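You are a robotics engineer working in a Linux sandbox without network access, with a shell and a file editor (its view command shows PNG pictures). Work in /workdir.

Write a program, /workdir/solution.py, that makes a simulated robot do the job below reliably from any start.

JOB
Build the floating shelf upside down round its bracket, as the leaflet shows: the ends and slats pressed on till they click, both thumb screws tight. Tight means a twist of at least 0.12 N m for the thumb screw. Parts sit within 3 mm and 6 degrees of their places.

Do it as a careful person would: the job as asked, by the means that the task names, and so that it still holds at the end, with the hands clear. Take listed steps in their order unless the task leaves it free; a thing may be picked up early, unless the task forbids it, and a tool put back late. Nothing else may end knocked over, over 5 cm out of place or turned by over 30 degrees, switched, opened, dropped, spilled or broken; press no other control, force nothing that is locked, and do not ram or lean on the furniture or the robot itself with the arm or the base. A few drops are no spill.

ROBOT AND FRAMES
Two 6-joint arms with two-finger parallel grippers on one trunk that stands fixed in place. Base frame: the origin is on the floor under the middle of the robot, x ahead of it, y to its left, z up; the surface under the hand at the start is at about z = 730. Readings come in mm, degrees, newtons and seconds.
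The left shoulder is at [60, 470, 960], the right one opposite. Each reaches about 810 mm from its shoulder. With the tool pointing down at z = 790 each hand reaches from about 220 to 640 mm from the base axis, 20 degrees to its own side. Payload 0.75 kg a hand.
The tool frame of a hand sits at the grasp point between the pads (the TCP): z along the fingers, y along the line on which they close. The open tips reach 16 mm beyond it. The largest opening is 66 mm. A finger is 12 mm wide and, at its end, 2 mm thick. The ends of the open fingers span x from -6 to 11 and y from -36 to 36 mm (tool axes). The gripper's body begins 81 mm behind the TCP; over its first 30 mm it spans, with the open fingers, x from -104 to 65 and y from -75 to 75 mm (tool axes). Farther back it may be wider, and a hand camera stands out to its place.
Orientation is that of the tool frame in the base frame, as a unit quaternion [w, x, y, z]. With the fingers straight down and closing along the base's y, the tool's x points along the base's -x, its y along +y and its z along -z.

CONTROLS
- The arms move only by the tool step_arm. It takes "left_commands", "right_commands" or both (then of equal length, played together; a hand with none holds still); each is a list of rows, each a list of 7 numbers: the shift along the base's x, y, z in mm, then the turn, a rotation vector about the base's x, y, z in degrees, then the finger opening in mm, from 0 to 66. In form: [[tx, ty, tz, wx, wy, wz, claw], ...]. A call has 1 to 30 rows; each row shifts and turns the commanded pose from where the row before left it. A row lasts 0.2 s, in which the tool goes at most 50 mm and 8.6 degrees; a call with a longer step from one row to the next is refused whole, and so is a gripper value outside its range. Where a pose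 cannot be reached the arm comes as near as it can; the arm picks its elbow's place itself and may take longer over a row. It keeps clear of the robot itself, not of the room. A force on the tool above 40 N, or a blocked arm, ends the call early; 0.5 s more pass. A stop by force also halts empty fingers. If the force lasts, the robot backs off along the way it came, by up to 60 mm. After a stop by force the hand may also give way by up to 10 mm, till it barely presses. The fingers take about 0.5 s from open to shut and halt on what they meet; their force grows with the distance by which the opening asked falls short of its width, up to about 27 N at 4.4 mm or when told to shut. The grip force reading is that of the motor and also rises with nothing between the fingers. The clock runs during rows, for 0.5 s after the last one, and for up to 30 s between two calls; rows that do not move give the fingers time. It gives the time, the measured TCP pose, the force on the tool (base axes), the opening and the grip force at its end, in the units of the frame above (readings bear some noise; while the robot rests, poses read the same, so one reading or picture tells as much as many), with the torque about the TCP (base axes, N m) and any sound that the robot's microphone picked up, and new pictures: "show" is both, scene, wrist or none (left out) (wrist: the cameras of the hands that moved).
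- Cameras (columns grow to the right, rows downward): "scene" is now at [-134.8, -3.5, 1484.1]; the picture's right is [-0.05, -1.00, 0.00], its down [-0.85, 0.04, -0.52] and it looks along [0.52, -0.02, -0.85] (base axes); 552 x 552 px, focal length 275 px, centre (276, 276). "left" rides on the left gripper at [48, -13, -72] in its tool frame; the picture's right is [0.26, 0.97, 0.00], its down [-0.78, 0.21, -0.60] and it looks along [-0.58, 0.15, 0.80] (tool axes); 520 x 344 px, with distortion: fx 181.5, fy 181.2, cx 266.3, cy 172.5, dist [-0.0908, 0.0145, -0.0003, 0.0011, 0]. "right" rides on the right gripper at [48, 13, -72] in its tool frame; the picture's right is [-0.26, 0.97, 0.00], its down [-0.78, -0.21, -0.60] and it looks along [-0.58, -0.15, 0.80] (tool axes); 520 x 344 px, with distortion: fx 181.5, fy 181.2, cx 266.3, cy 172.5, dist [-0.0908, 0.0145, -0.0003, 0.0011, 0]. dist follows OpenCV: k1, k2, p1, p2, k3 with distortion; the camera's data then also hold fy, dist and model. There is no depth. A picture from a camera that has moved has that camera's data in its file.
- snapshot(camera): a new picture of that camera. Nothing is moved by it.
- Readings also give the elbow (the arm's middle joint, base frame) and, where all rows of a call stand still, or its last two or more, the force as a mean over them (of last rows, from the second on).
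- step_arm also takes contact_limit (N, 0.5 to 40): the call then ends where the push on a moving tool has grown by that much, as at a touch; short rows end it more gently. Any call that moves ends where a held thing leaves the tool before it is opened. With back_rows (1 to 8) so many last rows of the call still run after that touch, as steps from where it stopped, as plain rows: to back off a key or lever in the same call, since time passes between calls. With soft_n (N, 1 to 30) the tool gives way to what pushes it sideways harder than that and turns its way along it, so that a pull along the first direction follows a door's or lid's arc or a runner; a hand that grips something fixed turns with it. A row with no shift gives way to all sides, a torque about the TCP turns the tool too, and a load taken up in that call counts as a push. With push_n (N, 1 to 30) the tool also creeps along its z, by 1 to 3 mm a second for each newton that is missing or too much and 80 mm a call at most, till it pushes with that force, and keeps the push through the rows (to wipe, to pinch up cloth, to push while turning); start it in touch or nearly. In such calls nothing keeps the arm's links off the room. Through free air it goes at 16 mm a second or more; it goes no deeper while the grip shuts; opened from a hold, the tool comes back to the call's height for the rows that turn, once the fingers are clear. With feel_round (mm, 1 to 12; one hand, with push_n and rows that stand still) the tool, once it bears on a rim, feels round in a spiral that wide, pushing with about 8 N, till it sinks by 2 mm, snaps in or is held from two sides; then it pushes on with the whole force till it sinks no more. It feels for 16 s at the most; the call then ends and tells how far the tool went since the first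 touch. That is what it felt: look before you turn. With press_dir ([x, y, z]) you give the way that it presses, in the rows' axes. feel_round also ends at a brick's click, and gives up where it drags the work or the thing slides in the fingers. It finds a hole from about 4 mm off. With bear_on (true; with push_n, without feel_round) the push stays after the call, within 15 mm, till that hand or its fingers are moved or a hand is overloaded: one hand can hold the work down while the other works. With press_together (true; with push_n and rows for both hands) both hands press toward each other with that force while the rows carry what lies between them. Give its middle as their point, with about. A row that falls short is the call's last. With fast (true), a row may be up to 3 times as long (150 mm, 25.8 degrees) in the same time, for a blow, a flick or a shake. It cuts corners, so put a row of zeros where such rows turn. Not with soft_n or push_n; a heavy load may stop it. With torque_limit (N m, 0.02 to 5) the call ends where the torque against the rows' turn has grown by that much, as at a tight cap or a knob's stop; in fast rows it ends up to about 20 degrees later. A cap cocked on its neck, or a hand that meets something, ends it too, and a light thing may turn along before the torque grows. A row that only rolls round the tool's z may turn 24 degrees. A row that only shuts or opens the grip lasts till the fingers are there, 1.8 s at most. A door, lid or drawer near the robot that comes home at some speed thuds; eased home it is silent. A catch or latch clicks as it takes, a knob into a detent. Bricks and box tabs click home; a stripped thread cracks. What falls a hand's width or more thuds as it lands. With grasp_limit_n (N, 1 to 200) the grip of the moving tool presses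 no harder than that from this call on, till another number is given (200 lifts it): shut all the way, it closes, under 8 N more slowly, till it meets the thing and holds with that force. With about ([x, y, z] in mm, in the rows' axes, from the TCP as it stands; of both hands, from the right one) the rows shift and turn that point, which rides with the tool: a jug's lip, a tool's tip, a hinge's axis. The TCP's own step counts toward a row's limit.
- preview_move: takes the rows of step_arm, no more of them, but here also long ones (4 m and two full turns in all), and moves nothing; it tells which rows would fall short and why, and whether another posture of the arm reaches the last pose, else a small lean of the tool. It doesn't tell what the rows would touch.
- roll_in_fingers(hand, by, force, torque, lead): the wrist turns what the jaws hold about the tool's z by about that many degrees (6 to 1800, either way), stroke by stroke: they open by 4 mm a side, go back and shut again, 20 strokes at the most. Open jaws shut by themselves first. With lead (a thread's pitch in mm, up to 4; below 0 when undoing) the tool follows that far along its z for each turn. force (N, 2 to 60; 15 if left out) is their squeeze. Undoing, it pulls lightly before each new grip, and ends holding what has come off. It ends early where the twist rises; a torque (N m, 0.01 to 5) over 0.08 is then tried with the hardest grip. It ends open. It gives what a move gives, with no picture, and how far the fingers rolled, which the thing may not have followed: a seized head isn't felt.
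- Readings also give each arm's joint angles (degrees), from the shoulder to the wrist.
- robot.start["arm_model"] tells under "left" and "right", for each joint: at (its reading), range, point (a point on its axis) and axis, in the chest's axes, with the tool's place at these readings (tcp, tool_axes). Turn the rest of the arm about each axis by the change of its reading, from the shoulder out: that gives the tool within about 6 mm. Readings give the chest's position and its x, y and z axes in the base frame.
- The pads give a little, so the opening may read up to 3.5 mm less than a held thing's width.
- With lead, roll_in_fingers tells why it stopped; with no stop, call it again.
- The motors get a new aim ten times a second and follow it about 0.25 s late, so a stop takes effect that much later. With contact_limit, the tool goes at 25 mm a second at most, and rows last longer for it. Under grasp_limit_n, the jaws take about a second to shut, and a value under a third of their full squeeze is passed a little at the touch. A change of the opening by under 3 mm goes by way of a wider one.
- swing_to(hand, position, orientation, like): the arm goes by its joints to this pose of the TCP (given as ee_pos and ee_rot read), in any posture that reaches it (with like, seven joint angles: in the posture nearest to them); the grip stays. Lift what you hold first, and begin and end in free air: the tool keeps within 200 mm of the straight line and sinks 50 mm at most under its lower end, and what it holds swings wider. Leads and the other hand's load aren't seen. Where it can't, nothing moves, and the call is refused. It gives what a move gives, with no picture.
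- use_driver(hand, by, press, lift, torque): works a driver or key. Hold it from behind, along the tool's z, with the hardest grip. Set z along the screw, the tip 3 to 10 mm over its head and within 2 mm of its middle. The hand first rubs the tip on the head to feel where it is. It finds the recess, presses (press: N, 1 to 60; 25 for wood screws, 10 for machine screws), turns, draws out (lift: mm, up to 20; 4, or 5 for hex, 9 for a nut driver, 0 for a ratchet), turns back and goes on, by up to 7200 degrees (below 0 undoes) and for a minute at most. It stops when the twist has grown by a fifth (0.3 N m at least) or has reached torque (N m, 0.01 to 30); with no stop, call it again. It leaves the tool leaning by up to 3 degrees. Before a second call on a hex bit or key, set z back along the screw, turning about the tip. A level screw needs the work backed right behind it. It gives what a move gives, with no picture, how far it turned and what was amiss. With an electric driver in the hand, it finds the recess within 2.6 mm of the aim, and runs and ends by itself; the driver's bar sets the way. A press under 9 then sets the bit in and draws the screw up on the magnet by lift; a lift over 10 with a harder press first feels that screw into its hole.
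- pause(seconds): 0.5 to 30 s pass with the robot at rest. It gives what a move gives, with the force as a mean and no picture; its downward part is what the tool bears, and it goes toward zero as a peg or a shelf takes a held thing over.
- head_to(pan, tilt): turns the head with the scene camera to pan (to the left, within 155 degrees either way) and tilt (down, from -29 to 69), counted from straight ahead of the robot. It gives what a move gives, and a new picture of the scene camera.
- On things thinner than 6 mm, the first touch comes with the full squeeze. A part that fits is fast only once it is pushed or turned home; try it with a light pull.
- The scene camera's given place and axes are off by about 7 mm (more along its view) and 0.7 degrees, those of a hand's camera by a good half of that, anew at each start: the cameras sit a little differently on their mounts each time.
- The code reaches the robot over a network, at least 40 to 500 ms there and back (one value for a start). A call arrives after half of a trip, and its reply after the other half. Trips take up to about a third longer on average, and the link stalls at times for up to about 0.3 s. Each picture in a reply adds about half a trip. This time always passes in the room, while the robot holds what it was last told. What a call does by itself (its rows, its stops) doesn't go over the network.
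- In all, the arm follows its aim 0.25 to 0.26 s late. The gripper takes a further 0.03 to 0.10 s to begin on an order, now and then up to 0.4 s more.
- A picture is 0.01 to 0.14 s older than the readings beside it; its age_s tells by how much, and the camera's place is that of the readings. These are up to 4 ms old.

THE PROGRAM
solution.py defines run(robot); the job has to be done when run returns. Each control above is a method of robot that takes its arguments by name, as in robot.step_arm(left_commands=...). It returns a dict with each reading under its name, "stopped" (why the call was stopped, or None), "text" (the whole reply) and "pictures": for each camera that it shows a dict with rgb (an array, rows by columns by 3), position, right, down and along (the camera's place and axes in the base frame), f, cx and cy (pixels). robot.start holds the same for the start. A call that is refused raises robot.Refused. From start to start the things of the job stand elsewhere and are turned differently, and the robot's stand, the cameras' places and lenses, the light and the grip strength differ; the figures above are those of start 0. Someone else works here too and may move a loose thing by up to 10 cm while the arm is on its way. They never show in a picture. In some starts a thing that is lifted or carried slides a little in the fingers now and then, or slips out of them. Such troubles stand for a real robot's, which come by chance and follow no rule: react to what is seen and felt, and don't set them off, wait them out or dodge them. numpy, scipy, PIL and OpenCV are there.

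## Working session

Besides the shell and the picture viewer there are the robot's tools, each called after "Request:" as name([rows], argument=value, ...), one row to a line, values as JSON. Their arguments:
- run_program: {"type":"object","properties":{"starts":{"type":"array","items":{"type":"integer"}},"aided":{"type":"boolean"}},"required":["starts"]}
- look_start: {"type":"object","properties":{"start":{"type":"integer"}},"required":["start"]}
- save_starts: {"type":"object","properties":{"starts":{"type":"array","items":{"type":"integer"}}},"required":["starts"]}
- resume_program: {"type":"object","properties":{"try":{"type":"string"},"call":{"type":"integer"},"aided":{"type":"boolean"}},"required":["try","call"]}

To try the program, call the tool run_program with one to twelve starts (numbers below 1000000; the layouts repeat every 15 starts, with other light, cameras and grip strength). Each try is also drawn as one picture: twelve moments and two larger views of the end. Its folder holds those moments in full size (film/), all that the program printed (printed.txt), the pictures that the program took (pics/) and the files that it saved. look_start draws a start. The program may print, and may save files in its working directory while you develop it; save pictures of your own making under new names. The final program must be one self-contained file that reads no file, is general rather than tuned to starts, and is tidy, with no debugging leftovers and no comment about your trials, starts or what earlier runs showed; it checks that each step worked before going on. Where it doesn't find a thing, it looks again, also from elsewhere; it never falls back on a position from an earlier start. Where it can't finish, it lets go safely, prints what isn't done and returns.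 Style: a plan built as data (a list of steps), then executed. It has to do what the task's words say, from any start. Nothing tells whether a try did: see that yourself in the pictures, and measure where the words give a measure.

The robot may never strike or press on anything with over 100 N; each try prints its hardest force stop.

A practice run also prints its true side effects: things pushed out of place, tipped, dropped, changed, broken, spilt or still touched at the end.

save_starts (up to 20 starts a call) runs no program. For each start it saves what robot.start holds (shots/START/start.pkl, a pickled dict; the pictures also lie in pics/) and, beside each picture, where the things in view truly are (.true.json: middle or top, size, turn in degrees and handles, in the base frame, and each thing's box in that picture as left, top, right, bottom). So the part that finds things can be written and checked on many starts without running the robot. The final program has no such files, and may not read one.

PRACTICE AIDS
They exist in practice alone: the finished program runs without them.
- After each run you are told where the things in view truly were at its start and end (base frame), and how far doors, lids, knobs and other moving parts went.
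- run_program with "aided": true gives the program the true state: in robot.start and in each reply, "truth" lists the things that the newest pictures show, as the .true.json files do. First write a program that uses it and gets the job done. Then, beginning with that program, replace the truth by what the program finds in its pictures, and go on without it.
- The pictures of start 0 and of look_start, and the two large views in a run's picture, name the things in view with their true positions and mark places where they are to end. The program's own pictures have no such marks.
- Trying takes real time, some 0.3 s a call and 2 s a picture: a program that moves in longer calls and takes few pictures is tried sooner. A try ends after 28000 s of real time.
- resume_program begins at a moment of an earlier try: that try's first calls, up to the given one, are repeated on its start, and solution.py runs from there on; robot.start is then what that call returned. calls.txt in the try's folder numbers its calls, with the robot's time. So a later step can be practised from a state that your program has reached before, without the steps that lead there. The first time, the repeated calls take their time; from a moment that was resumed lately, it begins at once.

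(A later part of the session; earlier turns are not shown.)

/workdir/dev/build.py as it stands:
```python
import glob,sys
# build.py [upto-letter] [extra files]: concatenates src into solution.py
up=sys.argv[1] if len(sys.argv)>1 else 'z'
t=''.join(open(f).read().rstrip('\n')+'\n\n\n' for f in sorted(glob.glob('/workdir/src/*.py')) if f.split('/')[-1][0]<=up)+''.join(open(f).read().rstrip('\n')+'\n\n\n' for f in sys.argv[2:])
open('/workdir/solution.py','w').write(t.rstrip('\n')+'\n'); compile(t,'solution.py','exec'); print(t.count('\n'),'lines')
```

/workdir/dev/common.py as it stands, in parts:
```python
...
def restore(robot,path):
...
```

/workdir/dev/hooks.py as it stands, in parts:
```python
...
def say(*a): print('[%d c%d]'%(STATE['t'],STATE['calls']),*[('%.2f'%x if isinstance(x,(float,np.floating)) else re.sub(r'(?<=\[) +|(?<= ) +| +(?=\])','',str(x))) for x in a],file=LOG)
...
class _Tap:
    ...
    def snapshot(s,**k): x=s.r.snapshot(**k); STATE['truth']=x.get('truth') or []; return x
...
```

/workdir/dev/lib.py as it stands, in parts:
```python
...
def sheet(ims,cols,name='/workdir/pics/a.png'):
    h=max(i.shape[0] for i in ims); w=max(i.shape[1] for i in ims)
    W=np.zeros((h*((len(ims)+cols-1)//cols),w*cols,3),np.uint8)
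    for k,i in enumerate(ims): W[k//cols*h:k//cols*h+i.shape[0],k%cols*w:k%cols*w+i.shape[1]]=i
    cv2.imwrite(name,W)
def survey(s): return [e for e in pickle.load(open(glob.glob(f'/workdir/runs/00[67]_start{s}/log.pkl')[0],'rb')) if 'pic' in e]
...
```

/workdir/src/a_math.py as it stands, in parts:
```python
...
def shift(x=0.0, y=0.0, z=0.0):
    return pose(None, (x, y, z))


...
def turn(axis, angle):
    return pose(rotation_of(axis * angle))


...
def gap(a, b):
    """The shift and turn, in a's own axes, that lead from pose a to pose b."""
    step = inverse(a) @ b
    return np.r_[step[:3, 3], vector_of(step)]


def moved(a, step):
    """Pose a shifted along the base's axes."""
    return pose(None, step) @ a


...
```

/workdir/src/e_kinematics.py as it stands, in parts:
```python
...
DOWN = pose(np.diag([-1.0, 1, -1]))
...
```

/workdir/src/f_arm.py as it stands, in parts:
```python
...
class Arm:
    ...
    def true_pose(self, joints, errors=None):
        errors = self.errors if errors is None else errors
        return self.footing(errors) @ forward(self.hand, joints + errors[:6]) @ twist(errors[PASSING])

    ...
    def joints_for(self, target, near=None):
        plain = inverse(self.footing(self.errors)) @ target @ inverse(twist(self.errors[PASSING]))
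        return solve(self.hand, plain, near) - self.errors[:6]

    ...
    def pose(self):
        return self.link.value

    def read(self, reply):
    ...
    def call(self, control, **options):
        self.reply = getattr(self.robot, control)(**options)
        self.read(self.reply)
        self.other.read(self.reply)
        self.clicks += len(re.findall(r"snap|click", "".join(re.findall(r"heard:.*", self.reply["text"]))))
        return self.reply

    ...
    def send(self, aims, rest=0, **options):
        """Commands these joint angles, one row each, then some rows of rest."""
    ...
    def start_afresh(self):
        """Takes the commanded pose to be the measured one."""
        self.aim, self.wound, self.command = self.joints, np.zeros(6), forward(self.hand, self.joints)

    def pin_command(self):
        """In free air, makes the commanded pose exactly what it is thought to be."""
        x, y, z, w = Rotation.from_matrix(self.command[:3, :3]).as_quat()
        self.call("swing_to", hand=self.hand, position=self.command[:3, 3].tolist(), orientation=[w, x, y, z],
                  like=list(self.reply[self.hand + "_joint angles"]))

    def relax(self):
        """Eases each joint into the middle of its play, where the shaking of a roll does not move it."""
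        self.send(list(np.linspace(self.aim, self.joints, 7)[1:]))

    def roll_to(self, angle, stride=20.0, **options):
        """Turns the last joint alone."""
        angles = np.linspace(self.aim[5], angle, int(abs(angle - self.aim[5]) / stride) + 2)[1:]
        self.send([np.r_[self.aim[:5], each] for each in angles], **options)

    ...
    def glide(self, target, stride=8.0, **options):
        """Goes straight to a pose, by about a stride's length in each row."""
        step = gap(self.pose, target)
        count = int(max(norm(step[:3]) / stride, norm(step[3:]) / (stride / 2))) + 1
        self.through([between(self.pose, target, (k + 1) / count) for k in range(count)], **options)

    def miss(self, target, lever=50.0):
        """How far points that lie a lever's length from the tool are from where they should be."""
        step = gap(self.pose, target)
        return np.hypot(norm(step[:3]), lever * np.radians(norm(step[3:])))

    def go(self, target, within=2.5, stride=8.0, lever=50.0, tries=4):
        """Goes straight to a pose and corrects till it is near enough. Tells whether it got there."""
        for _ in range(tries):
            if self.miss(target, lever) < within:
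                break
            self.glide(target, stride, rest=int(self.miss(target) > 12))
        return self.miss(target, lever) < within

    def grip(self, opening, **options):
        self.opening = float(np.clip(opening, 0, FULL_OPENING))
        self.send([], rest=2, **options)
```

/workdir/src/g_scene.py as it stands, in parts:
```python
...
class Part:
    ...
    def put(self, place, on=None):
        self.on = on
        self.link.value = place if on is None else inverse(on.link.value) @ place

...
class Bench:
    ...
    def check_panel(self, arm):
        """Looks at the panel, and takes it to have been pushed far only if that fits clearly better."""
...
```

```bash
cd /workdir; grep -v "look" runs/033*/dev.txt | cut -c1-190 | sed -n '12,200p' | sed 's/s(50[0-9],[0-9-]*,799)y[-0-9]*t96//; s/\[[-0-9., ]*\] \[[-0-9.]*, [-0-9.]*, \([-0-9.]*\)\]$/ tz \1/'
```

```text
[530 c332] rest [2.09 -0.4 25.24] j6 -15 w21.0 g26.3 s(470,82,789)y178t0 p(502,-28,763)y-90t0  tz -0.04
[534 c337] stands [0.13 0.12 -13.92 -0.08 0.36 0.] s(470,82,789)y178t0
[544 c343] depth -13.36
[552 c348] centred [0.81 -0.12 23.5] j6 -160 w42.1 g0.0 s(499,10,799)y-175t96 s(470,82,789)y178t0 p(502,-28,763)y-90t0  tz -0.02
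[558 c350] own [0.03 -0.16 23.75] j6 159 w21.6 g12.2 s(499,10,799)y-141t96 s(470,82,789)y-142t0 p(502,-28,763)y-90t0  tz 0.05
[563 c355] depth -14.02
[569 c358] centred [-0.5 0.59 25.34] j6 -160 w41.6 g0.0 s(499,10,799)y-141t96 s(470,82,788)y-142t0 p(502,-28,763)y-90t0  tz 0.01
[574 c360] own [0.54 0.19 23.55] j6 159 w21.5 g11.8 s(499,9,799)y-150t96 s(470,82,788)y-101t0 p(502,-28,763)y-90t0  tz 0.0
[580 c365] depth -15.48
[585 c368] centred [-1.31 1.78 26.89] j6 -160 w41.2 g0.2 s(499,9,799)y-150t96 s(470,82,788)y-101t0 p(501,-28,763)y-90t0  tz 0.0
[591 c370] own [-2.14 1.09 25.64] j6 159 w20.8 g12.5 s(499,9,799)y-148t96 s(470,82,787)y-61t0 p(501,-28,763)y-91t0  tz 0.04
[597 c374] depth -15.78
[602 c377] centred [-0.13 0.33 24.04] j6 -159 w41.9 g0.1 s(499,9,799)y-148t96 s(470,82,787)y-61t0 p(501,-28,763)y-91t0  tz -0.02
[608 c379] own [-0.28 0.21 24.25] j6 160 w21.0 g12.1 s(499,10,799)y-153t96 s(470,82,786)y-18t0 p(501,-28,763)y-91t0  tz 0.06
[614 c383] depth -17.07
[619 c386] centred [-0.88 0.7 22.89] j6 -159 w42.3 g0.0 s(499,10,799)y-153t96 s(470,82,786)y-18t0 p(501,-28,763)y-91t0  tz -0.03
[624 c388] own [0.19 0.06 20.26] j6 159 w21.7 g12.5 s(525,-38,799)y-47t95 s(470,83,785)y24t0 p(501,-28,763)y-91t0  tz -0.01
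[630 c392] depth -17.62
[630 c392] centred [-1.26 1.05 21.6] j6 -160 w41.9 g0.1 s(525,-38,799)y-47t95 s(470,83,785)y24t0 p(501,-28,763)y-91t0  tz 0.02
[637 c394] own [-3.05 0.54 23.82] j6 159 w21.4 g12.5 s(471,83,786)y65t1 p(501,-27,764)y-91t1  tz 0.02
[643 c398] depth -18.65
[648 c401] centred [-1.42 -0.26 20.81] j6 -159 w42.5 g0.2 s(470,83,784)y65t0 p(501,-27,763)y-91t0  tz 0.0
[648 c403] depth -19.23
[653 c406] centred [-0.52 -0.24 20.12] j6 -159 w42.5 g0.0 s(470,83,784)y65t0 p(501,-27,763)y-91t0  tz 0.0
[653 c406] EXP A
[655 c407] grip [-0.43 0.06 20.23] j6 -159 w20.9 g20.5 s(471,83,784)y65t0 p(501,-27,763)y-91t0  tz 0.01
[656 c408]  step [-0.23 0.08 20.38] j6 -152 w20.9 g20.9 s(471,84,784)y57t0 p(501,-27,763)y-91t0  tz 0.03
[657 c409]  step [-0.21 -0. 20.13] j6 -143 w20.9 g20.5 s(471,84,784)y49t0 p(501,-27,763)y-91t0  tz 0.03
[658 c410]  step [-0.37 -0.08 20.16] j6 -136 w20.9 g20.5 s(471,84,784)y41t0 p(501,-27,763)y-91t0  tz 0.02
[660 c411]  step [-0.23 -0.05 20.3] j6 -127 w20.9 g21.0 s(471,84,784)y33t0 p(501,-27,763)y-91t0  tz 0.01
[661 c412]  step [-0.77 -0.13 20.42] j6 -119 w20.9 g20.5 s(471,84,784)y25t0 p(501,-27,763)y-91t0  tz 0.02
[662 c413]  step [-0.89 -0.11 20.73] j6 -111 w20.9 g20.8 s(471,84,784)y17t0 p(501,-27,763)y-91t0  tz 0.05
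[663 c414]  step [-1.82 0.2 23.45] j6 -103 w20.9 g20.6 s(472,83,787)y9t1 p(502,-27,765)y-91t1  tz 0.06
[665 c415]  step [-2.04 0.21 23.37] j6 -95 w20.9 g20.4 s(472,83,787)y1t1 p(502,-27,765)y-91t1  tz 0.04
[666 c416]  step [-2.13 0.24 23.27] j6 -87 w20.9 g20.3 s(472,83,787)y-7t1 p(502,-27,765)y-91t1  tz 0.05
[667 c417]  step [-2.44 0.35 23.17] j6 -79 w20.9 g20.5 s(473,84,787)y-15t1 p(502,-27,765)y-91t1  tz 0.03
[669 c418]  step [-2.34 0.36 22.99] j6 -71 w20.9 g20.8 s(473,84,787)y-23t1 p(502,-27,765)y-91t1  tz 0.03
[670 c419]  step [-2.24 0.37 22.69] j6 -63 w20.9 g20.4 s(472,84,786)y-31t1 p(502,-27,764)y-91t0  tz 0.01
[671 c420]  step [-1.63 -0.2 20.4] j6 -55 w20.9 g20.5 s(472,84,784)y-39t0 p(501,-27,763)y-91t0  tz 0.08
[672 c421]  step [-1.72 -0.19 20.29] j6 -47 w20.9 g20.5 s(472,84,784)y-47t0 p(501,-27,763)y-91t0  tz 0.04
[674 c422]  step [-1.52 -0.18 20.39] j6 -39 w20.9 g20.9 s(472,84,784)y-55t0 p(501,-27,763)y-91t0  tz 0.02
[675 c423]  step [-1.42 -0.07 20.4] j6 -31 w20.9 g19.8 s(472,84,784)y-63t0 p(501,-27,763)y-91t0  tz 0.04
[676 c424]  step [-1.42 -0.07 20.41] j6 -24 w20.9 g21.0 s(472,84,784)y-70t0 p(501,-27,763)y-91t0  tz 0.02
[677 c425]  step [-1.32 0.03 20.41] j6 -15 w20.9 g20.9 s(472,84,784)y-79t0 p(501,-27,763)y-91t0  tz 0.02
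[679 c426]  step [-1.32 0.03 20.42] j6 -8 w20.9 g20.9 s(472,84,784)y-86t0 p(501,-27,763)y-91t0  tz 0.06
[680 c427]  step [-1.41 0.13 20.22] j6 1 w20.9 g19.8 s(472,84,784)y-95t0 p(501,-27,763)y-91t0  tz 0.07
[681 c428]  step [-1.32 0.13 20.22] j6 8 w20.9 g20.6 s(472,84,784)y-103t0 p(501,-27,763)y-91t0  tz 0.08
[682 c429]  step [-1.32 0.13 20.22] j6 16 w20.9 g20.8 s(472,84,784)y-110t0 p(501,-27,763)y-91t0  tz 0.06
[684 c430]  step [-1.31 0.04 20.11] j6 25 w20.9 g20.3 s(472,84,784)y-119t0 p(501,-27,763)y-91t0  tz 0.07
[685 c431]  step [-1.21 0.04 20.21] j6 32 w20.9 g21.0 s(472,84,784)y-126t0 p(501,-27,763)y-91t0  tz 0.06
[686 c432]  step [-1.11 0.04 20.21] j6 40 w20.9 g20.8 s(472,84,784)y-134t0 p(501,-27,763)y-91t0  tz 0.06
[688 c433]  step [-1.12 0.04 20.21] j6 48 w20.9 g20.6 s(472,84,784)y-142t0 p(501,-27,763)y-91t0  tz 0.03
[689 c434]  step [-1.01 0.04 20.32] j6 57 w20.9 g20.7 s(471,84,784)y-151t0 p(501,-27,763)y-91t0  tz 0.01
[690 c435]  step [-0.91 -0.07 20.33] j6 64 w20.9 g21.1 s(471,84,784)y-159t0 p(501,-26,763)y-91t0  tz 0.04
[691 c436]  step [-0.9 -0.16 20.23] j6 73 w20.9 g20.6 s(471,84,784)y-167t0 p(501,-26,763)y-91t0  tz -0.04
[693 c437]  step [-1.01 -0.16 20.02] j6 81 w20.9 g20.8 s(471,84,783)y-175t0 p(501,-26,763)y-91t0  tz 0.03
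[694 c438]  step [-0.81 -0.15 20.12] j6 88 w20.9 g20.6 s(471,84,783)y178t0 p(501,-26,763)y-91t0  tz 0.07
[695 c439]  step [-0.81 -0.16 20.13] j6 96 w20.9 g20.4 s(471,84,783)y170t0 p(501,-26,763)y-91t0  tz 0.03
[697 c440]  step [-0.71 -0.25 20.23] j6 104 w20.9 g20.8 s(471,84,783)y162t0 p(501,-26,763)y-91t0  tz 0.04
[698 c441]  step [-0.7 -0.25 20.02] j6 113 w20.9 g20.3 s(471,84,783)y153t0 p(501,-26,763)y-91t0  tz 0.02
[699 c442]  step [-0.5 -0.25 20.03] j6 121 w20.9 g20.7 s(471,84,783)y145t0 p(501,-26,763)y-91t0  tz 0.01
[700 c443]  step [-0.6 -0.36 20.04] j6 129 w20.9 g20.4 s(471,84,783)y137t0 p(501,-26,763)y-91t0  tz 0.06
[702 c444]  step [-0.61 -0.35 19.93] j6 136 w20.9 g20.8 s(471,84,783)y130t0 p(501,-26,763)y-91t0  tz 0.09
[703 c445]  step [-0.4 -0.45 20.74] j6 145 w20.9 g20.9 s(471,84,784)y121t0 p(501,-26,764)y-91t0  tz 0.04
[704 c446]  step [-0.61 -0.45 20.33] j6 152 w20.9 g20.6 s(471,84,784)y114t0 p(501,-26,763)y-91t0  tz 0.0
[706 c447] hold [-0.6 -0.46 20.24] j6 152 w20.9 g20.2 s(471,84,783)y114t0 p(501,-26,763)y-91t0  tz 0.02
[706 c447] EXP B
[707 c448]  back [-0.6 -0.45 20.13] j6 150 w20.9 g20.6 s(471,84,783)y116t0 p(501,-26,763)y-91t0  tz -0.06
[708 c449]  back [-0.6 -0.46 20.14] j6 147 w20.9 g20.3 s(471,84,783)y119t0 p(501,-26,763)y-91t0  tz -0.04
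[710 c450]  back [-0.61 -0.45 20.03] j6 144 w20.9 g20.0 s(471,84,783)y122t0 p(501,-26,763)y-91t0  tz -0.03
[711 c451]  back [-0.7 -0.45 20.02] j6 141 w20.9 g20.4 s(471,84,783)y125t0 p(501,-26,763)y-91t0  tz -0.03
[713 c452] undone [-0.7 -0.35 20.12] j6 83 w20.9 g20.3 s(471,84,783)y-177t0 p(501,-26,763)y-91t0  tz -0.06
[717 c456] depth -19.59
[717 c456] centred [1. -0.22 17.98] j6 -159 w42.1 g0.0 s(471,84,783)y-177t0 p(501,-26,763)y-91t0  tz -0.01
[720 c457] grip [0.95 -0.43 17.92] j6 -160 w21.3 g20.7 s(471,84,783)y-177t0 p(501,-26,763)y-91t0  tz -0.03
[728 c459] limit [-0.27 0.85 20.59] j6 -1 w21.3 g20.4 s(471,85,786)y24t1 p(501,-26,765)y-91t1  tz 0.08
[730 c460] hold [-0.26 0.75 20.39] j6 -0 w21.3 g20.5 s(471,85,785)y24t1 p(501,-26,764)y-91t0  tz 0.06
[732 c464] depth -19.98
[732 c464] centred [0.49 0.86 18.6] j6 -0 w42.6 g0.0 s(471,85,783)y24t0 p(501,-26,763)y-91t0  tz 0.0
[737 c466] undone [1.18 -0.14 19.24] j6 -70 w21.5 g21.2 s(523,-34,799)y-47t96 s(470,85,784)y93t0 p(500,-26,763)y-91t0  tz 0.0
[740 c471] depth -19.83
[745 c473] centred [-0.61 0.21 17.64] j6 -160 w42.4 g0.1 s(470,85,783)y93t0 p(500,-26,763)y-91t0  tz 0.02
[745 c473] EXP C
[773 c474]  >> roll_in_fingers the arm has no room for the strokes fingers rolled: 161.0 | strokes: 4 | stopped: the arm has no room for the strokes
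[773 c474] rif [0.19 -2.57 17.38] j6 113 w21.5 g13.1 s(467,87,783)y14t0 p(498,-23,763)y-91t0  tz 0.13
[777 c478] depth -19.63
[783 c480] centred [-0.93 3.2 28.07] j6 -97 w41.8 g0.1 s(467,87,783)y14t0 p(498,-23,763)y-91t0  tz 0.01
[783 c480] EXP D
[785 c482]  step [-1.6 3.3 28.36] j6 -94 w0.0 g18.8 s(463,88,783)y15t0 p(496,-21,763)y-90t0  tz 0.01
[787 c483]  step [-1.67 3.21 28.36] j6 -91 w0.0 g19.2 s(463,88,783)y15t0 p(496,-21,763)y-90t0  tz 0.04
[788 c484]  step [-1.65 3.11 28.25] j6 -88 w0.0 g18.5 s(463,88,783)y15t0 p(496,-21,763)y-90t0  tz 0.03
[789 c485]  step [-2.03 2.81 27.85] j6 -85 w0.0 g19.0 s(463,88,783)y15t0 p(496,-21,763)y-90t0  tz 0.01
[790 c486]  step [-1.9 2.52 27.85] j6 -82 w0.0 g18.4 s(463,88,783)y15t0 p(496,-21,763)y-90t0  tz 0.05
[792 c487]  step [-1.9 2.52 27.84] j6 -79 w0.0 g19.2 s(463,88,783)y15t0 p(496,-21,763)y-90t0  tz 0.06
[793 c488]  step [-1.88 2.52 27.84] j6 -76 w0.0 g18.9 s(463,88,783)y15t0 p(496,-21,763)y-90t0  tz 0.07
[794 c489]  step [-2.07 2.71 28.15] j6 -73 w0.0 g18.6 s(463,88,783)y15t0 p(496,-21,763)y-90t0  tz 0.02
[795 c490]  step [-2.36 2.51 27.84] j6 -71 w0.0 g19.1 s(463,88,783)y15t0 p(496,-21,763)y-90t0  tz 0.04
[797 c491]  step [-2.36 2.51 27.75] j6 -68 w0.0 g18.7 s(463,88,783)y15t0 p(496,-21,763)y-90t0  tz 0.05
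[798 c492]  step [-2.14 2.31 28.15] j6 -65 w0.0 g18.9 s(463,88,783)y15t0 p(496,-21,763)y-90t0  tz 0.0
[799 c493]  step [-2.44 2.49 28.06] j6 -62 w0.0 g19.0 s(463,88,783)y15t0 p(496,-21,763)y-90t0  tz 0.03
[800 c494]  step [-2.43 2.6 27.93] j6 -59 w0.0 g19.5 s(463,88,783)y15t0 p(496,-21,763)y-90t0  tz 0.03
[802 c495]  step [-2.31 2.4 28.03] j6 -56 w0.0 g19.3 s(463,88,783)y15t0 p(496,-21,763)y-90t0  tz 0.07
[803 c496]  step [-2.61 2.58 28.04] j6 -53 w0.0 g19.0 s(463,88,783)y15t0 p(496,-21,763)y-90t0  tz 0.05
[804 c497]  step [-2.61 2.49 27.92] j6 -50 w0.0 g18.9 s(463,88,783)y15t0 p(496,-21,763)y-90t0  tz -0.01
```

```bash
cd /workdir; cat > dev/x20.py <<'E'
def run(robot):
  try:
    bench=restore(robot,'/workdir/runs/025_start12/state_turn76.pkl'); arm=bench.left
    screws=[p for p in bench.parts if p.name=='screw']; part=screws[0]; bench.parts.remove(screws[1])
    from_t=[x for x in robot.snapshot(camera='left')['truth'] if 'panel' in x['name']][0]
    bench.panel.put(shift(from_t['centre'][0]-1,from_t['centre'][1],739)@turn(Z,from_t['yaw']+90))
    seat=shift(-32,110,48); part.put(bench.panel.pose@seat@shift(0,0,-19.7),bench.panel)
    arm.start_afresh(); arm.opening=42; arm.glide(moved(arm.pose,40*Z)); arm.pin_command(); arm.grip(66); bench.check_panel(arm); bench.check_panel(arm); arm.grip(42)
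    def st(tag): say(tag,gap(bench.panel.pose@seat,arm.pose)[:3].round(1),'j6 %.1f/%.1f w%.1f g%.1f'%(arm.joints[5],arm.aim[5],arm.width,arm.squeeze),' '.join('%s(%d,%d,%d)y%d'%(x['name'][0],*x['centre'],x['yaw']) for x in arm.reply['truth'] if ('screw' in x['name'] and x['tilt']<20) or 'panel' in x['name']),'tz',arm.reply['left_ft_torque'][2])
    def tool(j6):
        q=arm.joints_for(bench.panel.pose@seat@shift(0,0,-19.7+37.5)@DOWN); q[5]=j6; return arm.true_pose(q)
    def centre():
        bench.check_panel(arm); T=tool(arm.joints[5])@shift(-1.5,0,0)
        if arm.miss(T,0)>1.5: arm.go(T,1.5,3,lever=0,tries=5); arm.relax()
        st('centred')
    def tz(): return arm.reply['left_ft_torque'][2]
    def tryit(f,*a,**k):
        try: f(*a,**k); return True
        except Trouble as e: return False
    def step(d): arm.send([np.r_[arm.aim[:5],arm.aim[5]+d]],rest=2); st(' step')
    arm.roll_to(-160); arm.glide(moved(tool(-160),8*Z),4); centre(); arm.grip(0,grasp_limit_n=200); st('grip')
    for k in range(50):
        step(6)
        if tz()>.22 or arm.width<18: break
    arm.send([],rest=5); st('hold')
    for k in range(5): step(-2)
    for limit,stride in ((.1,6),(.15,12),(.1,20)):
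        arm.roll_to(arm.aim[5]-60,10); st('undone'); arm.grip(42); arm.roll_to(-160); centre(); arm.grip(0); st('grip')
        tryit(arm.roll_to,0,stride,torque_limit=limit); st('limit %.2f %d'%(limit,stride)); arm.send([],rest=4); st('hold')
    arm.grip(42); centre(); arm.grip(0)
    for k in range(14): step(3)
    arm.grip(42)
  except Exception: say(traceback.format_exc())
E
python dev/build.py k dev/hooks.py dev/common.py dev/x20.py; grep -n "roll_in" runs/033*/calls.txt
```

```text
1449 lines
474:474 773.6 s roll_in_fingers
```

Request:
resume_program(try="033_start12", call=473, aided=true)

```text
start 12: the program ran to its end; ended at 773 s after 27 calls; force stops 0; side effects: none; picture: runs/034_start12/film.png
truly, at the start (base frame, mm): notched rib middle [370.0, 220.0, 757.0], turned -87.0 degrees; notched rib middle [374.0, 268.0, 757.0], turned -90.0 degrees; notched rib middle [378.0, 316.0, 757.0], turned -93.0 degrees; long spar middle [475.0, 165.0, 755.0], turned 0.0 degrees; wall bracket middle [373.0, -50.0, 754.0], turned -90.0 degrees; shelf end piece middle [515.0, 235.0, 758.0], turned -92.0 degrees; shelf end piece middle [515.0, 295.0, 758.0], turned -88.0 degrees; plain slat middle [475.0, -388.0, 754.0], turned 0.0 degrees; drilled slat middle [475.0, -298.0, 754.0], turned 0.0 degrees; thumb screw middle [500.0, 348.0, 754.0], turned 158.0 degrees; thumb screw middle [576.0, 342.0, 754.0], turned -126.0 degrees; floating shelf parts board middle [475.0, -50.0, 746.0], turned -90.0 degrees; shelf top panel middle [574.0, -50.0, 763.0], turned -90.0 degrees
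truly, at the end (base frame, mm): notched rib middle [370.0, 220.0, 757.0], turned -87.0 degrees; notched rib middle [374.0, 268.0, 757.0], turned -90.0 degrees; notched rib middle [378.0, 316.0, 757.0], turned -93.0 degrees; long spar middle [475.0, 165.0, 755.0], turned 0.0 degrees; wall bracket middle [373.0, -50.0, 754.0], turned -90.0 degrees; shelf end piece middle [502.0, -207.0, 768.0], turned 90.0 degrees; shelf end piece middle [501.0, 119.0, 768.0], turned -90.0 degrees; plain slat middle [529.0, -44.0, 784.0], turned -90.0 degrees; drilled slat middle [473.0, -44.0, 784.0], turned -90.0 degrees; thumb screw middle [667.0, -117.0, 738.0], turned 13.0 degrees; thumb screw middle [473.0, 66.0, 783.0], turned -67.0 degrees; floating shelf parts board middle [475.0, -50.0, 746.0], turned -90.0 degrees; shelf top panel middle [505.0, -44.0, 763.0], turned -90.0 degrees; floating shelf leaflet middle [796.0, 38.0, 863.0], turned -97.0 degrees; round foot middle [570.0, -545.0, 739.0], turned -90.0 degrees; finial collar middle [570.0, -625.0, 735.0], turned -90.0 degrees
```

```bash
cd /workdir; grep -v "look" runs/034*/dev.txt | cut -c1-190 | sed 's/^\[[0-9]* c[0-9]*\]//'
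```

```text
 centred [-0.2 -0.7 19.9] j6 -159.9/-160.0 w41.9 g0.1 t(467,60,783)y-60 s(503,-49,763)y-88 tz 0.01
 grip [-0.1 -0.7 19.4] j6 -159.8/-160.0 w20.8 g26.3 t(467,60,783)y-60 s(503,-49,763)y-88 tz 0.01
  step [-0.2 -0.8 19.9] j6 -154.6/-154.0 w21.0 g25.6 t(467,60,783)y-60 s(503,-49,763)y-88 tz 0.18
  step [-0.1 -0.7 19.9] j6 -149.0/-148.0 w21.0 g26.5 t(467,60,783)y-62 s(503,-49,763)y-88 tz 0.19
  step [-0.2 -0.8 19.9] j6 -142.8/-142.0 w20.9 g25.5 t(467,60,783)y-65 s(503,-49,763)y-88 tz 0.20
  step [-0.4 -1.4 20.2] j6 -136.6/-136.0 w20.9 g25.8 t(467,60,783)y-65 s(503,-49,763)y-88 tz 0.14
  step [-0.5 -1.6 20.4] j6 -130.4/-130.0 w20.9 g25.9 t(467,60,783)y-65 s(503,-49,763)y-88 tz 0.20
  step [-0.6 -1.6 20.5] j6 -124.8/-124.0 w20.8 g26.2 t(467,60,783)y-66 s(503,-49,763)y-88 tz 0.17
  step [-0.8 -2. 20.5] j6 -118.2/-118.0 w20.7 g26.0 t(467,60,783)y-65 s(503,-49,763)y-88 tz 0.06
  step [-0.7 -1.9 20.6] j6 -112.5/-112.0 w20.8 g26.4 t(468,61,783)y-66 s(503,-48,763)y-88 tz 0.22
  step [-1.1 -2.2 20.7] j6 -106.8/-106.0 w20.5 g25.9 t(468,61,783)y-66 s(503,-48,763)y-88 tz 0.21
  step [-2.1 -2.8 20.8] j6 -100.5/-100.0 w20.0 g26.0 t(468,61,783)y-66 s(503,-48,763)y-88 tz 0.15
  >> step_arm stopped in row 3 (left hand): the held thing left the tool; the commanded pose is now the measured one stopped in row 3 (left hand): the held thing left the tool; the
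 Traceback (most recent call last):
 File "solution.py", line 1437, in run
 step(6)
 ~~~~^^^
 File "solution.py", line 1434, in step
 def step(d): arm.send([np.r_[arm.aim[:5],arm.aim[5]+d]],rest=2); st(' step')
 ~~~~~~~~^^^^^^^^^^^^^^^^^^^^^^^^^^^^^^^^^^^^^^^^^^
 File "solution.py", line 680, in send
 raise Trouble(f"the {self.hand} arm was stopped: {self.reply['stopped']}")
<run_path>.Trouble: the left arm was stopped: stopped in row 3 (left hand): the held thing left the tool; the commanded pose is now the measured one
```

```bash
cd /workdir; python - <<'E'
s=open('dev/x20.py').read()
a=s.index("    arm.roll_to(-160); arm.glide(moved(tool"); b=s.index("  except Exception")
s=s[:a].replace("def centre():","def centre(dx=1.5,dz=0):").replace("@shift(-1.5,0,0)","@shift(-dx,0,dz)").replace("if arm.miss(T,0)>1.5: arm.go(T,1.5,3,lever=0,tries=5)","if arm.miss(T,0)>1.0: arm.go(T,1.0,3,lever=0,tries=7)")+'''    arm.roll_to(-100); arm.glide(moved(tool(-100),8*Z),4)
    for dx,dz in ((3.5,.5),(1,.5),(5.5,.5),(3.5,-3),(3.5,1.5)):
        say('--',dx,dz)
        for limit in (.13,.17,.21,.26):
            if limit==.13 or arm.joints[5]>-60: arm.grip(42); arm.roll_to(-100); centre(dx,dz)
            else: arm.grip(36)
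            arm.grip(0,grasp_limit_n=200); j=arm.joints[5]; t0=tz()
            ok=tryit(arm.roll_to,arm.aim[5]+18,2,torque_limit=limit); st(' limit %.2f %s turned %.1f t0 %.2f'%(limit,'no stop' if ok else 'STOP',arm.joints[5]-j,t0))
            if ok: break
    arm.grip(42); arm.roll_to(-100); centre(3,.5)
    arm.call('roll_in_fingers',hand=arm.hand,by=30,force=27,torque=0.15,lead=1.0); st('rif')
'''+s[b:]
open('dev/x21.py','w').write(s)
E
python dev/build.py k dev/hooks.py dev/common.py dev/x21.py
```

```text
1448 lines
```

Request:
resume_program(try="033_start12", call=473, aided=true)

```text
start 12: the program ran to its end; ended at 880 s after 96 calls; force stops 0; side effects: none; picture: runs/035_start12/film.png
truly, at the start (base frame, mm): notched rib middle [370.0, 220.0, 757.0], turned -87.0 degrees; notched rib middle [374.0, 268.0, 757.0], turned -90.0 degrees; notched rib middle [378.0, 316.0, 757.0], turned -93.0 degrees; long spar middle [475.0, 165.0, 755.0], turned 0.0 degrees; wall bracket middle [373.0, -50.0, 754.0], turned -90.0 degrees; shelf end piece middle [515.0, 235.0, 758.0], turned -92.0 degrees; shelf end piece middle [515.0, 295.0, 758.0], turned -88.0 degrees; plain slat middle [475.0, -388.0, 754.0], turned 0.0 degrees; drilled slat middle [475.0, -298.0, 754.0], turned 0.0 degrees; thumb screw middle [500.0, 348.0, 754.0], turned 158.0 degrees; thumb screw middle [576.0, 342.0, 754.0], turned -126.0 degrees; floating shelf parts board middle [475.0, -50.0, 746.0], turned -90.0 degrees; shelf top panel middle [574.0, -50.0, 763.0], turned -90.0 degrees
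truly, at the end (base frame, mm): notched rib middle [370.0, 220.0, 757.0], turned -87.0 degrees; notched rib middle [374.0, 268.0, 757.0], turned -90.0 degrees; notched rib middle [378.0, 316.0, 757.0], turned -93.0 degrees; long spar middle [475.0, 165.0, 755.0], turned 0.0 degrees; wall bracket middle [373.0, -50.0, 754.0], turned -90.0 degrees; shelf end piece middle [502.0, -214.0, 768.0], turned 92.0 degrees; shelf end piece middle [492.0, 112.0, 768.0], turned -88.0 degrees; plain slat middle [525.0, -51.0, 784.0], turned -88.0 degrees; drilled slat middle [469.0, -52.0, 784.0], turned -88.0 degrees; thumb screw middle [667.0, -117.0, 738.0], turned 13.0 degrees; thumb screw middle [465.0, 58.0, 783.0], turned -72.0 degrees; floating shelf parts board middle [475.0, -50.0, 746.0], turned -90.0 degrees; shelf top panel middle [501.0, -51.0, 763.0], turned -88.0 degrees; floating shelf leaflet middle [796.0, 38.0, 863.0], turned -97.0 degrees; round foot middle [570.0, -545.0, 739.0], turned -90.0 degrees; finial collar middle [570.0, -625.0, 735.0], turned -90.0 degrees
```

```bash
cd /workdir; grep -v "look" runs/035*/dev.txt | cut -c1-210 | sed 's/^\[[0-9]* c[0-9]*\]//'
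```

```text
 -- 3.50 0.50
 centred [2.1 2.1 16.8] j6 -99.5/-99.5 w41.7 g0.1 t(467,60,783)y-60 s(503,-48,763)y-88 tz 0.00
  >> step_arm stopped in row 3 (left hand): the torque grew by the amount asked; the commanded pose is now the measured one stopped in row 3 (left hand): the torque grew by the amount asked; the comma
  limit 0.13 STOP turned 1.3 t0 -0.01 [1.5 2.7 19.5] j6 -98.1/-98.1 w21.6 g26.4 t(467,60,785)y-62 s(503,-48,764)y-88 tz -0.19
  >> step_arm stopped in row 4 (left hand): the torque grew by the amount asked; the commanded pose is now the measured one stopped in row 4 (left hand): the torque grew by the amount asked; the comma
  limit 0.17 STOP turned 3.3 t0 -0.17 [1.9 3. 20.1] j6 -95.3/-95.3 w21.1 g26.2 t(467,60,783)y-64 s(503,-48,763)y-88 tz -0.17
  limit 0.21 no stop turned 17.1 t0 -0.01 [3. 2.4 20.7] j6 -78.6/-77.3 w20.7 g26.2 t(467,60,783)y-64 s(502,-49,763)y-88 tz 0.15
 -- 1 0.50
 centred [0.9 0.4 18.2] j6 -99.8/-99.9 w41.9 g0.0 t(467,60,783)y-64 s(502,-49,763)y-88 tz 0.00
  >> step_arm stopped in row 4 (left hand): the torque grew by the amount asked; the commanded pose is now the measured one stopped in row 4 (left hand): the torque grew by the amount asked; the comma
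  limit 0.13 STOP turned 5.6 t0 0.02 [0.6 0.1 19.] j6 -94.4/-94.4 w21.3 g26.1 t(467,60,783)y-65 s(503,-49,763)y-88 tz -0.04
  >> step_arm stopped in row 3 (left hand): the torque grew by the amount asked; the commanded pose is now the measured one stopped in row 3 (left hand): the torque grew by the amount asked; the comma
  limit 0.17 STOP turned 1.3 t0 0.02 [0.9 0.2 19.5] j6 -93.4/-93.4 w21.1 g26.1 t(467,60,784)y-66 s(503,-49,763)y-88 tz -0.17
  limit 0.21 no stop turned 17.1 t0 -0.02 [2. 0.1 19.9] j6 -76.7/-75.4 w21.0 g26.2 t(467,59,783)y-72 s(503,-50,763)y-88 tz 0.18
 -- 5.50 0.50
 centred [3.7 4.8 16.9] j6 -100.2/-100.0 w41.8 g0.1 t(467,59,783)y-72 s(503,-50,763)y-88 tz 0.00
  >> step_arm stopped in row 3 (left hand): the torque grew by the amount asked; the commanded pose is now the measured one stopped in row 3 (left hand): the torque grew by the amount asked; the comma
  limit 0.13 STOP turned 1.1 t0 -0.03 [3.4 4.9 17.6] j6 -99.0/-99.0 w21.3 g25.5 t(468,59,783)y-72 s(503,-50,763)y-88 tz -0.22
  >> step_arm stopped in row 3 (left hand): the torque grew by the amount asked; the commanded pose is now the measured one stopped in row 3 (left hand): the torque grew by the amount asked; the comma
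  limit 0.17 STOP turned 1.6 t0 -0.02 [3.3 4.9 17.9] j6 -98.2/-98.2 w21.3 g26.0 t(467,59,783)y-72 s(503,-50,763)y-88 tz -0.19
  >> step_arm stopped in row 3 (left hand): the torque grew by the amount asked; the commanded pose is now the measured one stopped in row 3 (left hand): the torque grew by the amount asked; the comma
  limit 0.21 STOP turned 1.7 t0 -0.06 [3.2 5.2 18.3] j6 -97.3/-97.3 w21.4 g26.2 t(467,58,783)y-72 s(503,-50,763)y-88 tz -0.18
  limit 0.26 no stop turned 17.1 t0 0.00 [5.4 5.2 19.2] j6 -81.0/-79.3 w21.1 g26.2 t(466,59,783)y-72 s(502,-50,763)y-88 tz 0.26
 -- 3.50 -3
 centred [2.1 1.9 20.5] j6 -100.5/-100.7 w42.3 g0.1 t(466,59,783)y-72 s(502,-50,763)y-88 tz -0.03
  >> step_arm stopped in row 3 (left hand): the torque grew by the amount asked; the commanded pose is now the measured one stopped in row 3 (left hand): the torque grew by the amount asked; the comma
  limit 0.13 STOP turned 1.3 t0 0.01 [1.9 1.9 22.3] j6 -99.5/-99.5 w20.7 g26.2 t(466,59,785)y-72 s(502,-50,764)y-88 tz -0.12
  limit 0.17 no stop turned 16.9 t0 -0.08 [2. 1. 22.7] j6 -83.0/-81.5 w20.3 g26.0 t(466,59,783)y-72 s(502,-50,763)y-88 tz 0.19
 -- 3.50 1.50
 centred [2.6 3. 17.3] j6 -99.2/-99.5 w42.4 g0.2 t(466,59,783)y-72 s(502,-50,763)y-88 tz -0.02
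  >> step_arm stopped in row 3 (left hand): the torque grew by the amount asked; the commanded pose is now the measured one stopped in row 3 (left hand): the torque grew by the amount asked; the comma
  limit 0.13 STOP turned 1.2 t0 0.02 [1.9 3.1 17.6] j6 -98.0/-98.0 w21.4 g25.9 t(466,59,783)y-72 s(501,-50,763)y-88 tz -0.17
  >> step_arm stopped in row 3 (left hand): the torque grew by the amount asked; the commanded pose is now the measured one stopped in row 3 (left hand): the torque grew by the amount asked; the comma
  limit 0.17 STOP turned 1.4 t0 -0.02 [1.9 3.6 18.] j6 -97.6/-97.6 w21.6 g25.9 t(465,59,783)y-72 s(501,-50,763)y-88 tz -0.20
  limit 0.21 no stop turned 17.0 t0 0.00 [3.4 4.1 18.6] j6 -81.4/-79.6 w21.4 g26.0 t(464,59,783)y-72 s(500,-50,763)y-88 tz 0.22
 centred [2.2 0.6 21.] j6 -101.4/-101.4 w42.0 g0.0 t(464,59,783)y-72 s(500,-50,763)y-88 tz -0.01
  >> roll_in_fingers None fingers rolled: 30.0 | strokes: 2
 rif [2.6 -1.3 24.9] j6 -45.8/-101.4 w33.8 g0.1 t(465,58,783)y-72 s(501,-51,763)y-88 tz 0.04
```

```bash
cd /workdir
cat > dev/t.py <<'E'
exec(open('/workdir/dev/lib.py').read())
ims=[]
for s in (5,11):
    L=survey(s); print([(e['cam'],np.round(e['pic']['position'])) for e in L])
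    for e in [e for e in L if e['cam']=='left'][:6]:
        ims.append(np.ascontiguousarray(e['pic']['rgb'][::-1,::-1,::-1]))
sheet(ims,3)
E
python dev/t.py
```

```text
[('scene', array([-128.,   -2., 1491.])), ('left', array([302., 291., 973.])), ('left', array([411., 317., 970.])), ('left', array([523., 268., 967.])), ('left', array([573., 329., 966.])), ('left', array([543., 237., 947.])), ('left', array([542., 237., 948.])), ('left', array([542., 237., 947.])), ('left', array([475., 115., 969.])), ('left', array([385.,  94., 950.])), ('left', array([432., 276., 926.])), ('left', array([455., 276., 928.])), ('right', array([ 346., -140.,  972.])), ('right', array([ 478., -237.,  972.])), ('right', array([ 510., -135.,  968.])), ('right', array([462., -71., 970.])), ('right', array([463., -71., 970.])), ('right', array([463., -70., 970.])), ('right', array([361., -50., 950.])), ('right', array([ 483., -192.,  926.]))]
[('scene', array([-141.,  -14., 1479.])), ('left', array([254., 192., 974.])), ('left', array([364., 218., 971.])), ('left', array([473., 165., 969.])), ('left', array([524., 228., 952.])), ('left', array([490., 138., 969.])), ('left', array([490., 138., 969.])), ('left', array([490., 138., 969.])), ('left', array([408.,  35., 967.])), ('left', array([322.,  32., 953.])), ('left', array([384., 177., 926.])), ('left', array([406., 174., 930.])), ('right', array([ 294., -239.,  976.])), ('right', array([ 425., -338.,  973.])), ('right', array([ 513., -216.,  970.])), ('right', array([ 453., -123.,  965.])), ('right', array([ 454., -123.,  966.])), ('right', array([ 454., -122.,  966.])), ('right', array([ 315., -117.,  962.])), ('right', array([ 433., -292.,  935.]))]
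```

View /workdir/pics/a.png

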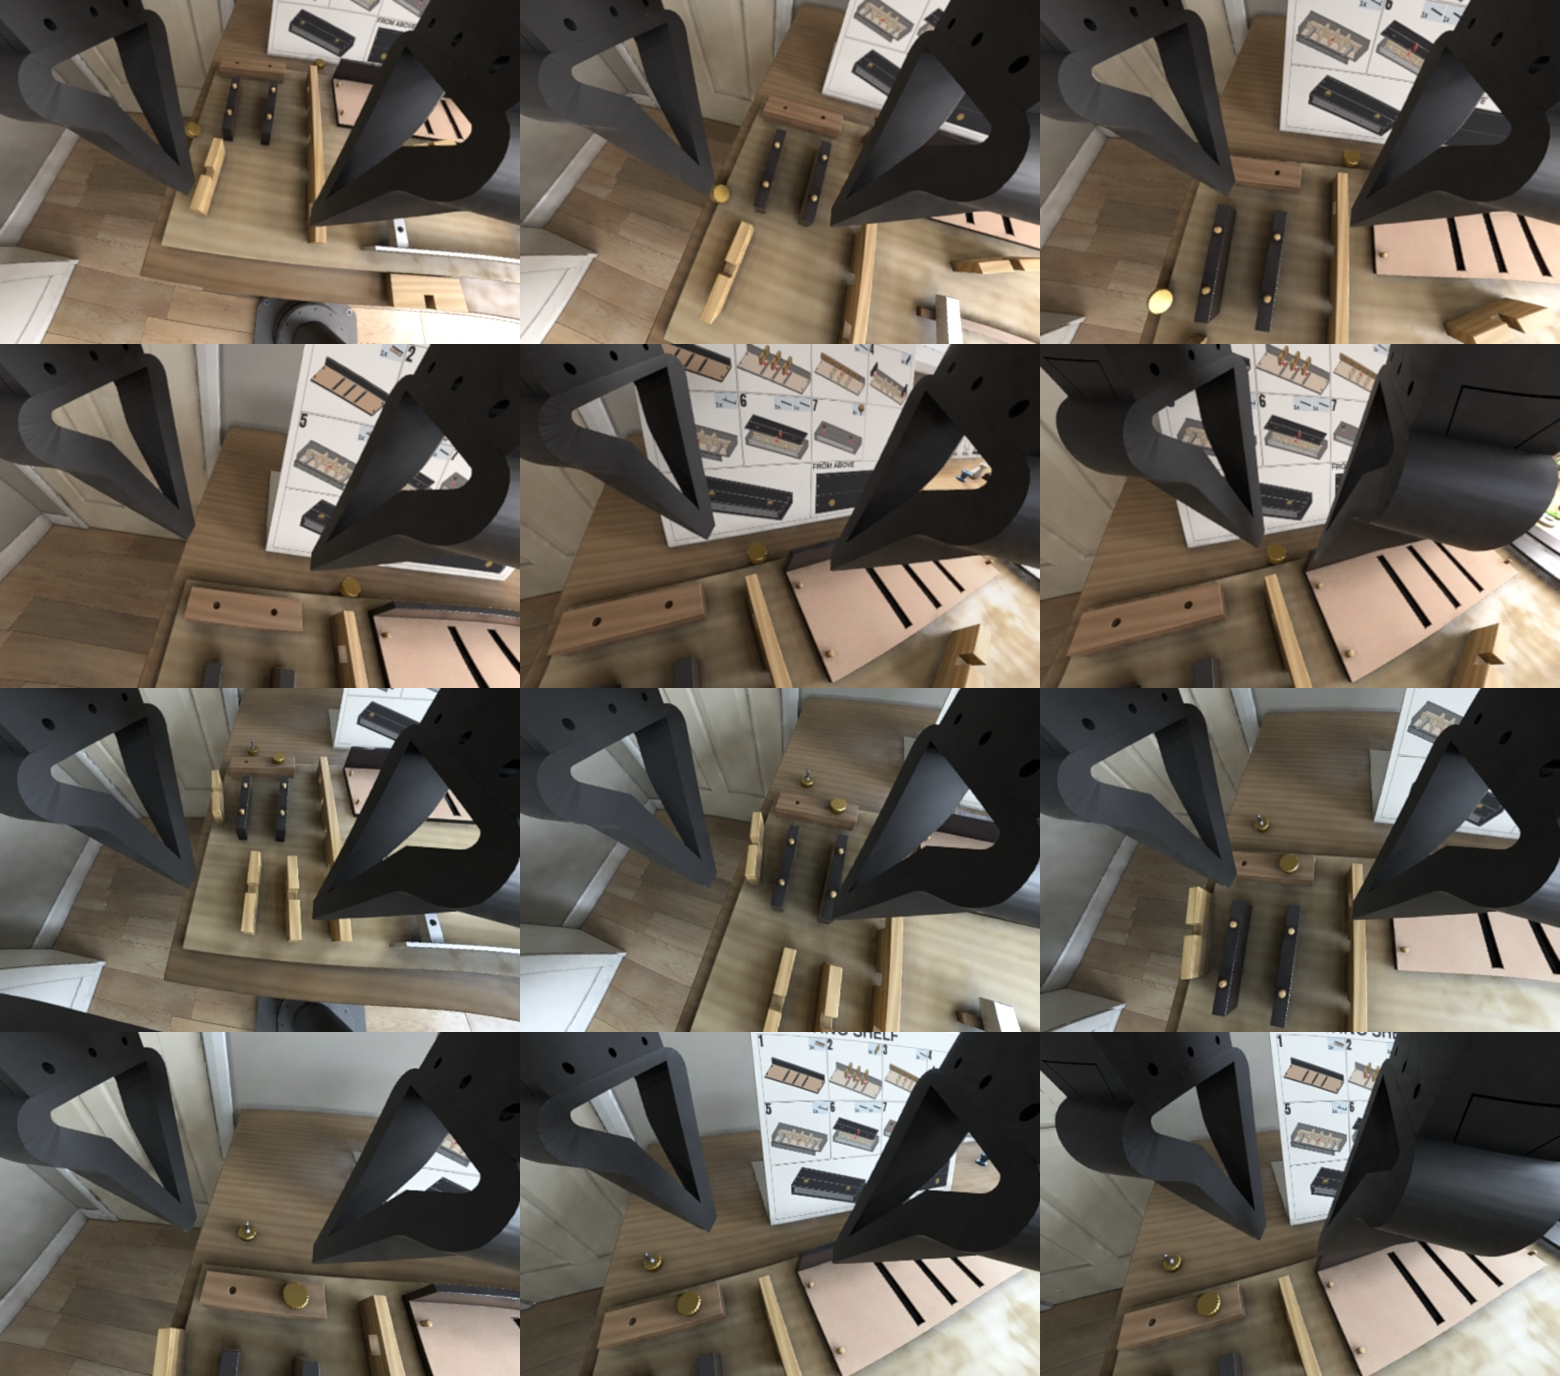

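```bash
cd /workdir; cat > dev/t.py <<'E'
exec(open('/workdir/dev/lib.py').read())
ims=[]
for s in (1,3,5,7,8,10):
    e=survey(s)[0]; im=e['pic']['rgb'][130:330,110:480,::-1]
    ims.append(cv2.resize(np.ascontiguousarray(im),None,fx=2,fy=2,interpolation=cv2.INTER_CUBIC))
sheet(ims,2)
E
python dev/t.py; ls shots; sed -n 1,30p dev/x4.py | head -30
```

```text
0
1
10
11
12
13
14
2
3
4
5
6
7
8
9
import pickle,os
def run(robot):
    arms={h:Arm(robot,h) for h in SIDES}; arms['left'].other=arms['right']; arms['right'].other=arms['left']
    rng=np.random.default_rng(int(os.getcwd().split('start')[-1])); a=arms['left']; log=[]
    arms['right'].go(shift(260,-520,1000)@DOWN,20,40)
    a.go(shift(470,90,850)@turn(Y,-22)@DOWN,5,35); c0=a.aim.copy(); u=np.zeros(6); d=np.ones(6)
    for k in range(130):
        n=(1,4)[k//13%2]; flip=rng.random(6)<.25; d=np.where(flip,-d,d)
        step=d*(rng.choice([0,.03,.06,.12,.25],6)*[1,1,1.3,1.5,1.5,1.5]+flip*PLAY*2*.85)
        q=a.joints; c=a.aim; a.send([c+step*(i+1)/n for i in range(n)]); log.append(dict(n=n,flip=flip,step=step,q0=q,q1=a.joints,c=a.aim,t=a.reply['t']))
    pickle.dump(log,open('log.pkl','wb'))
```

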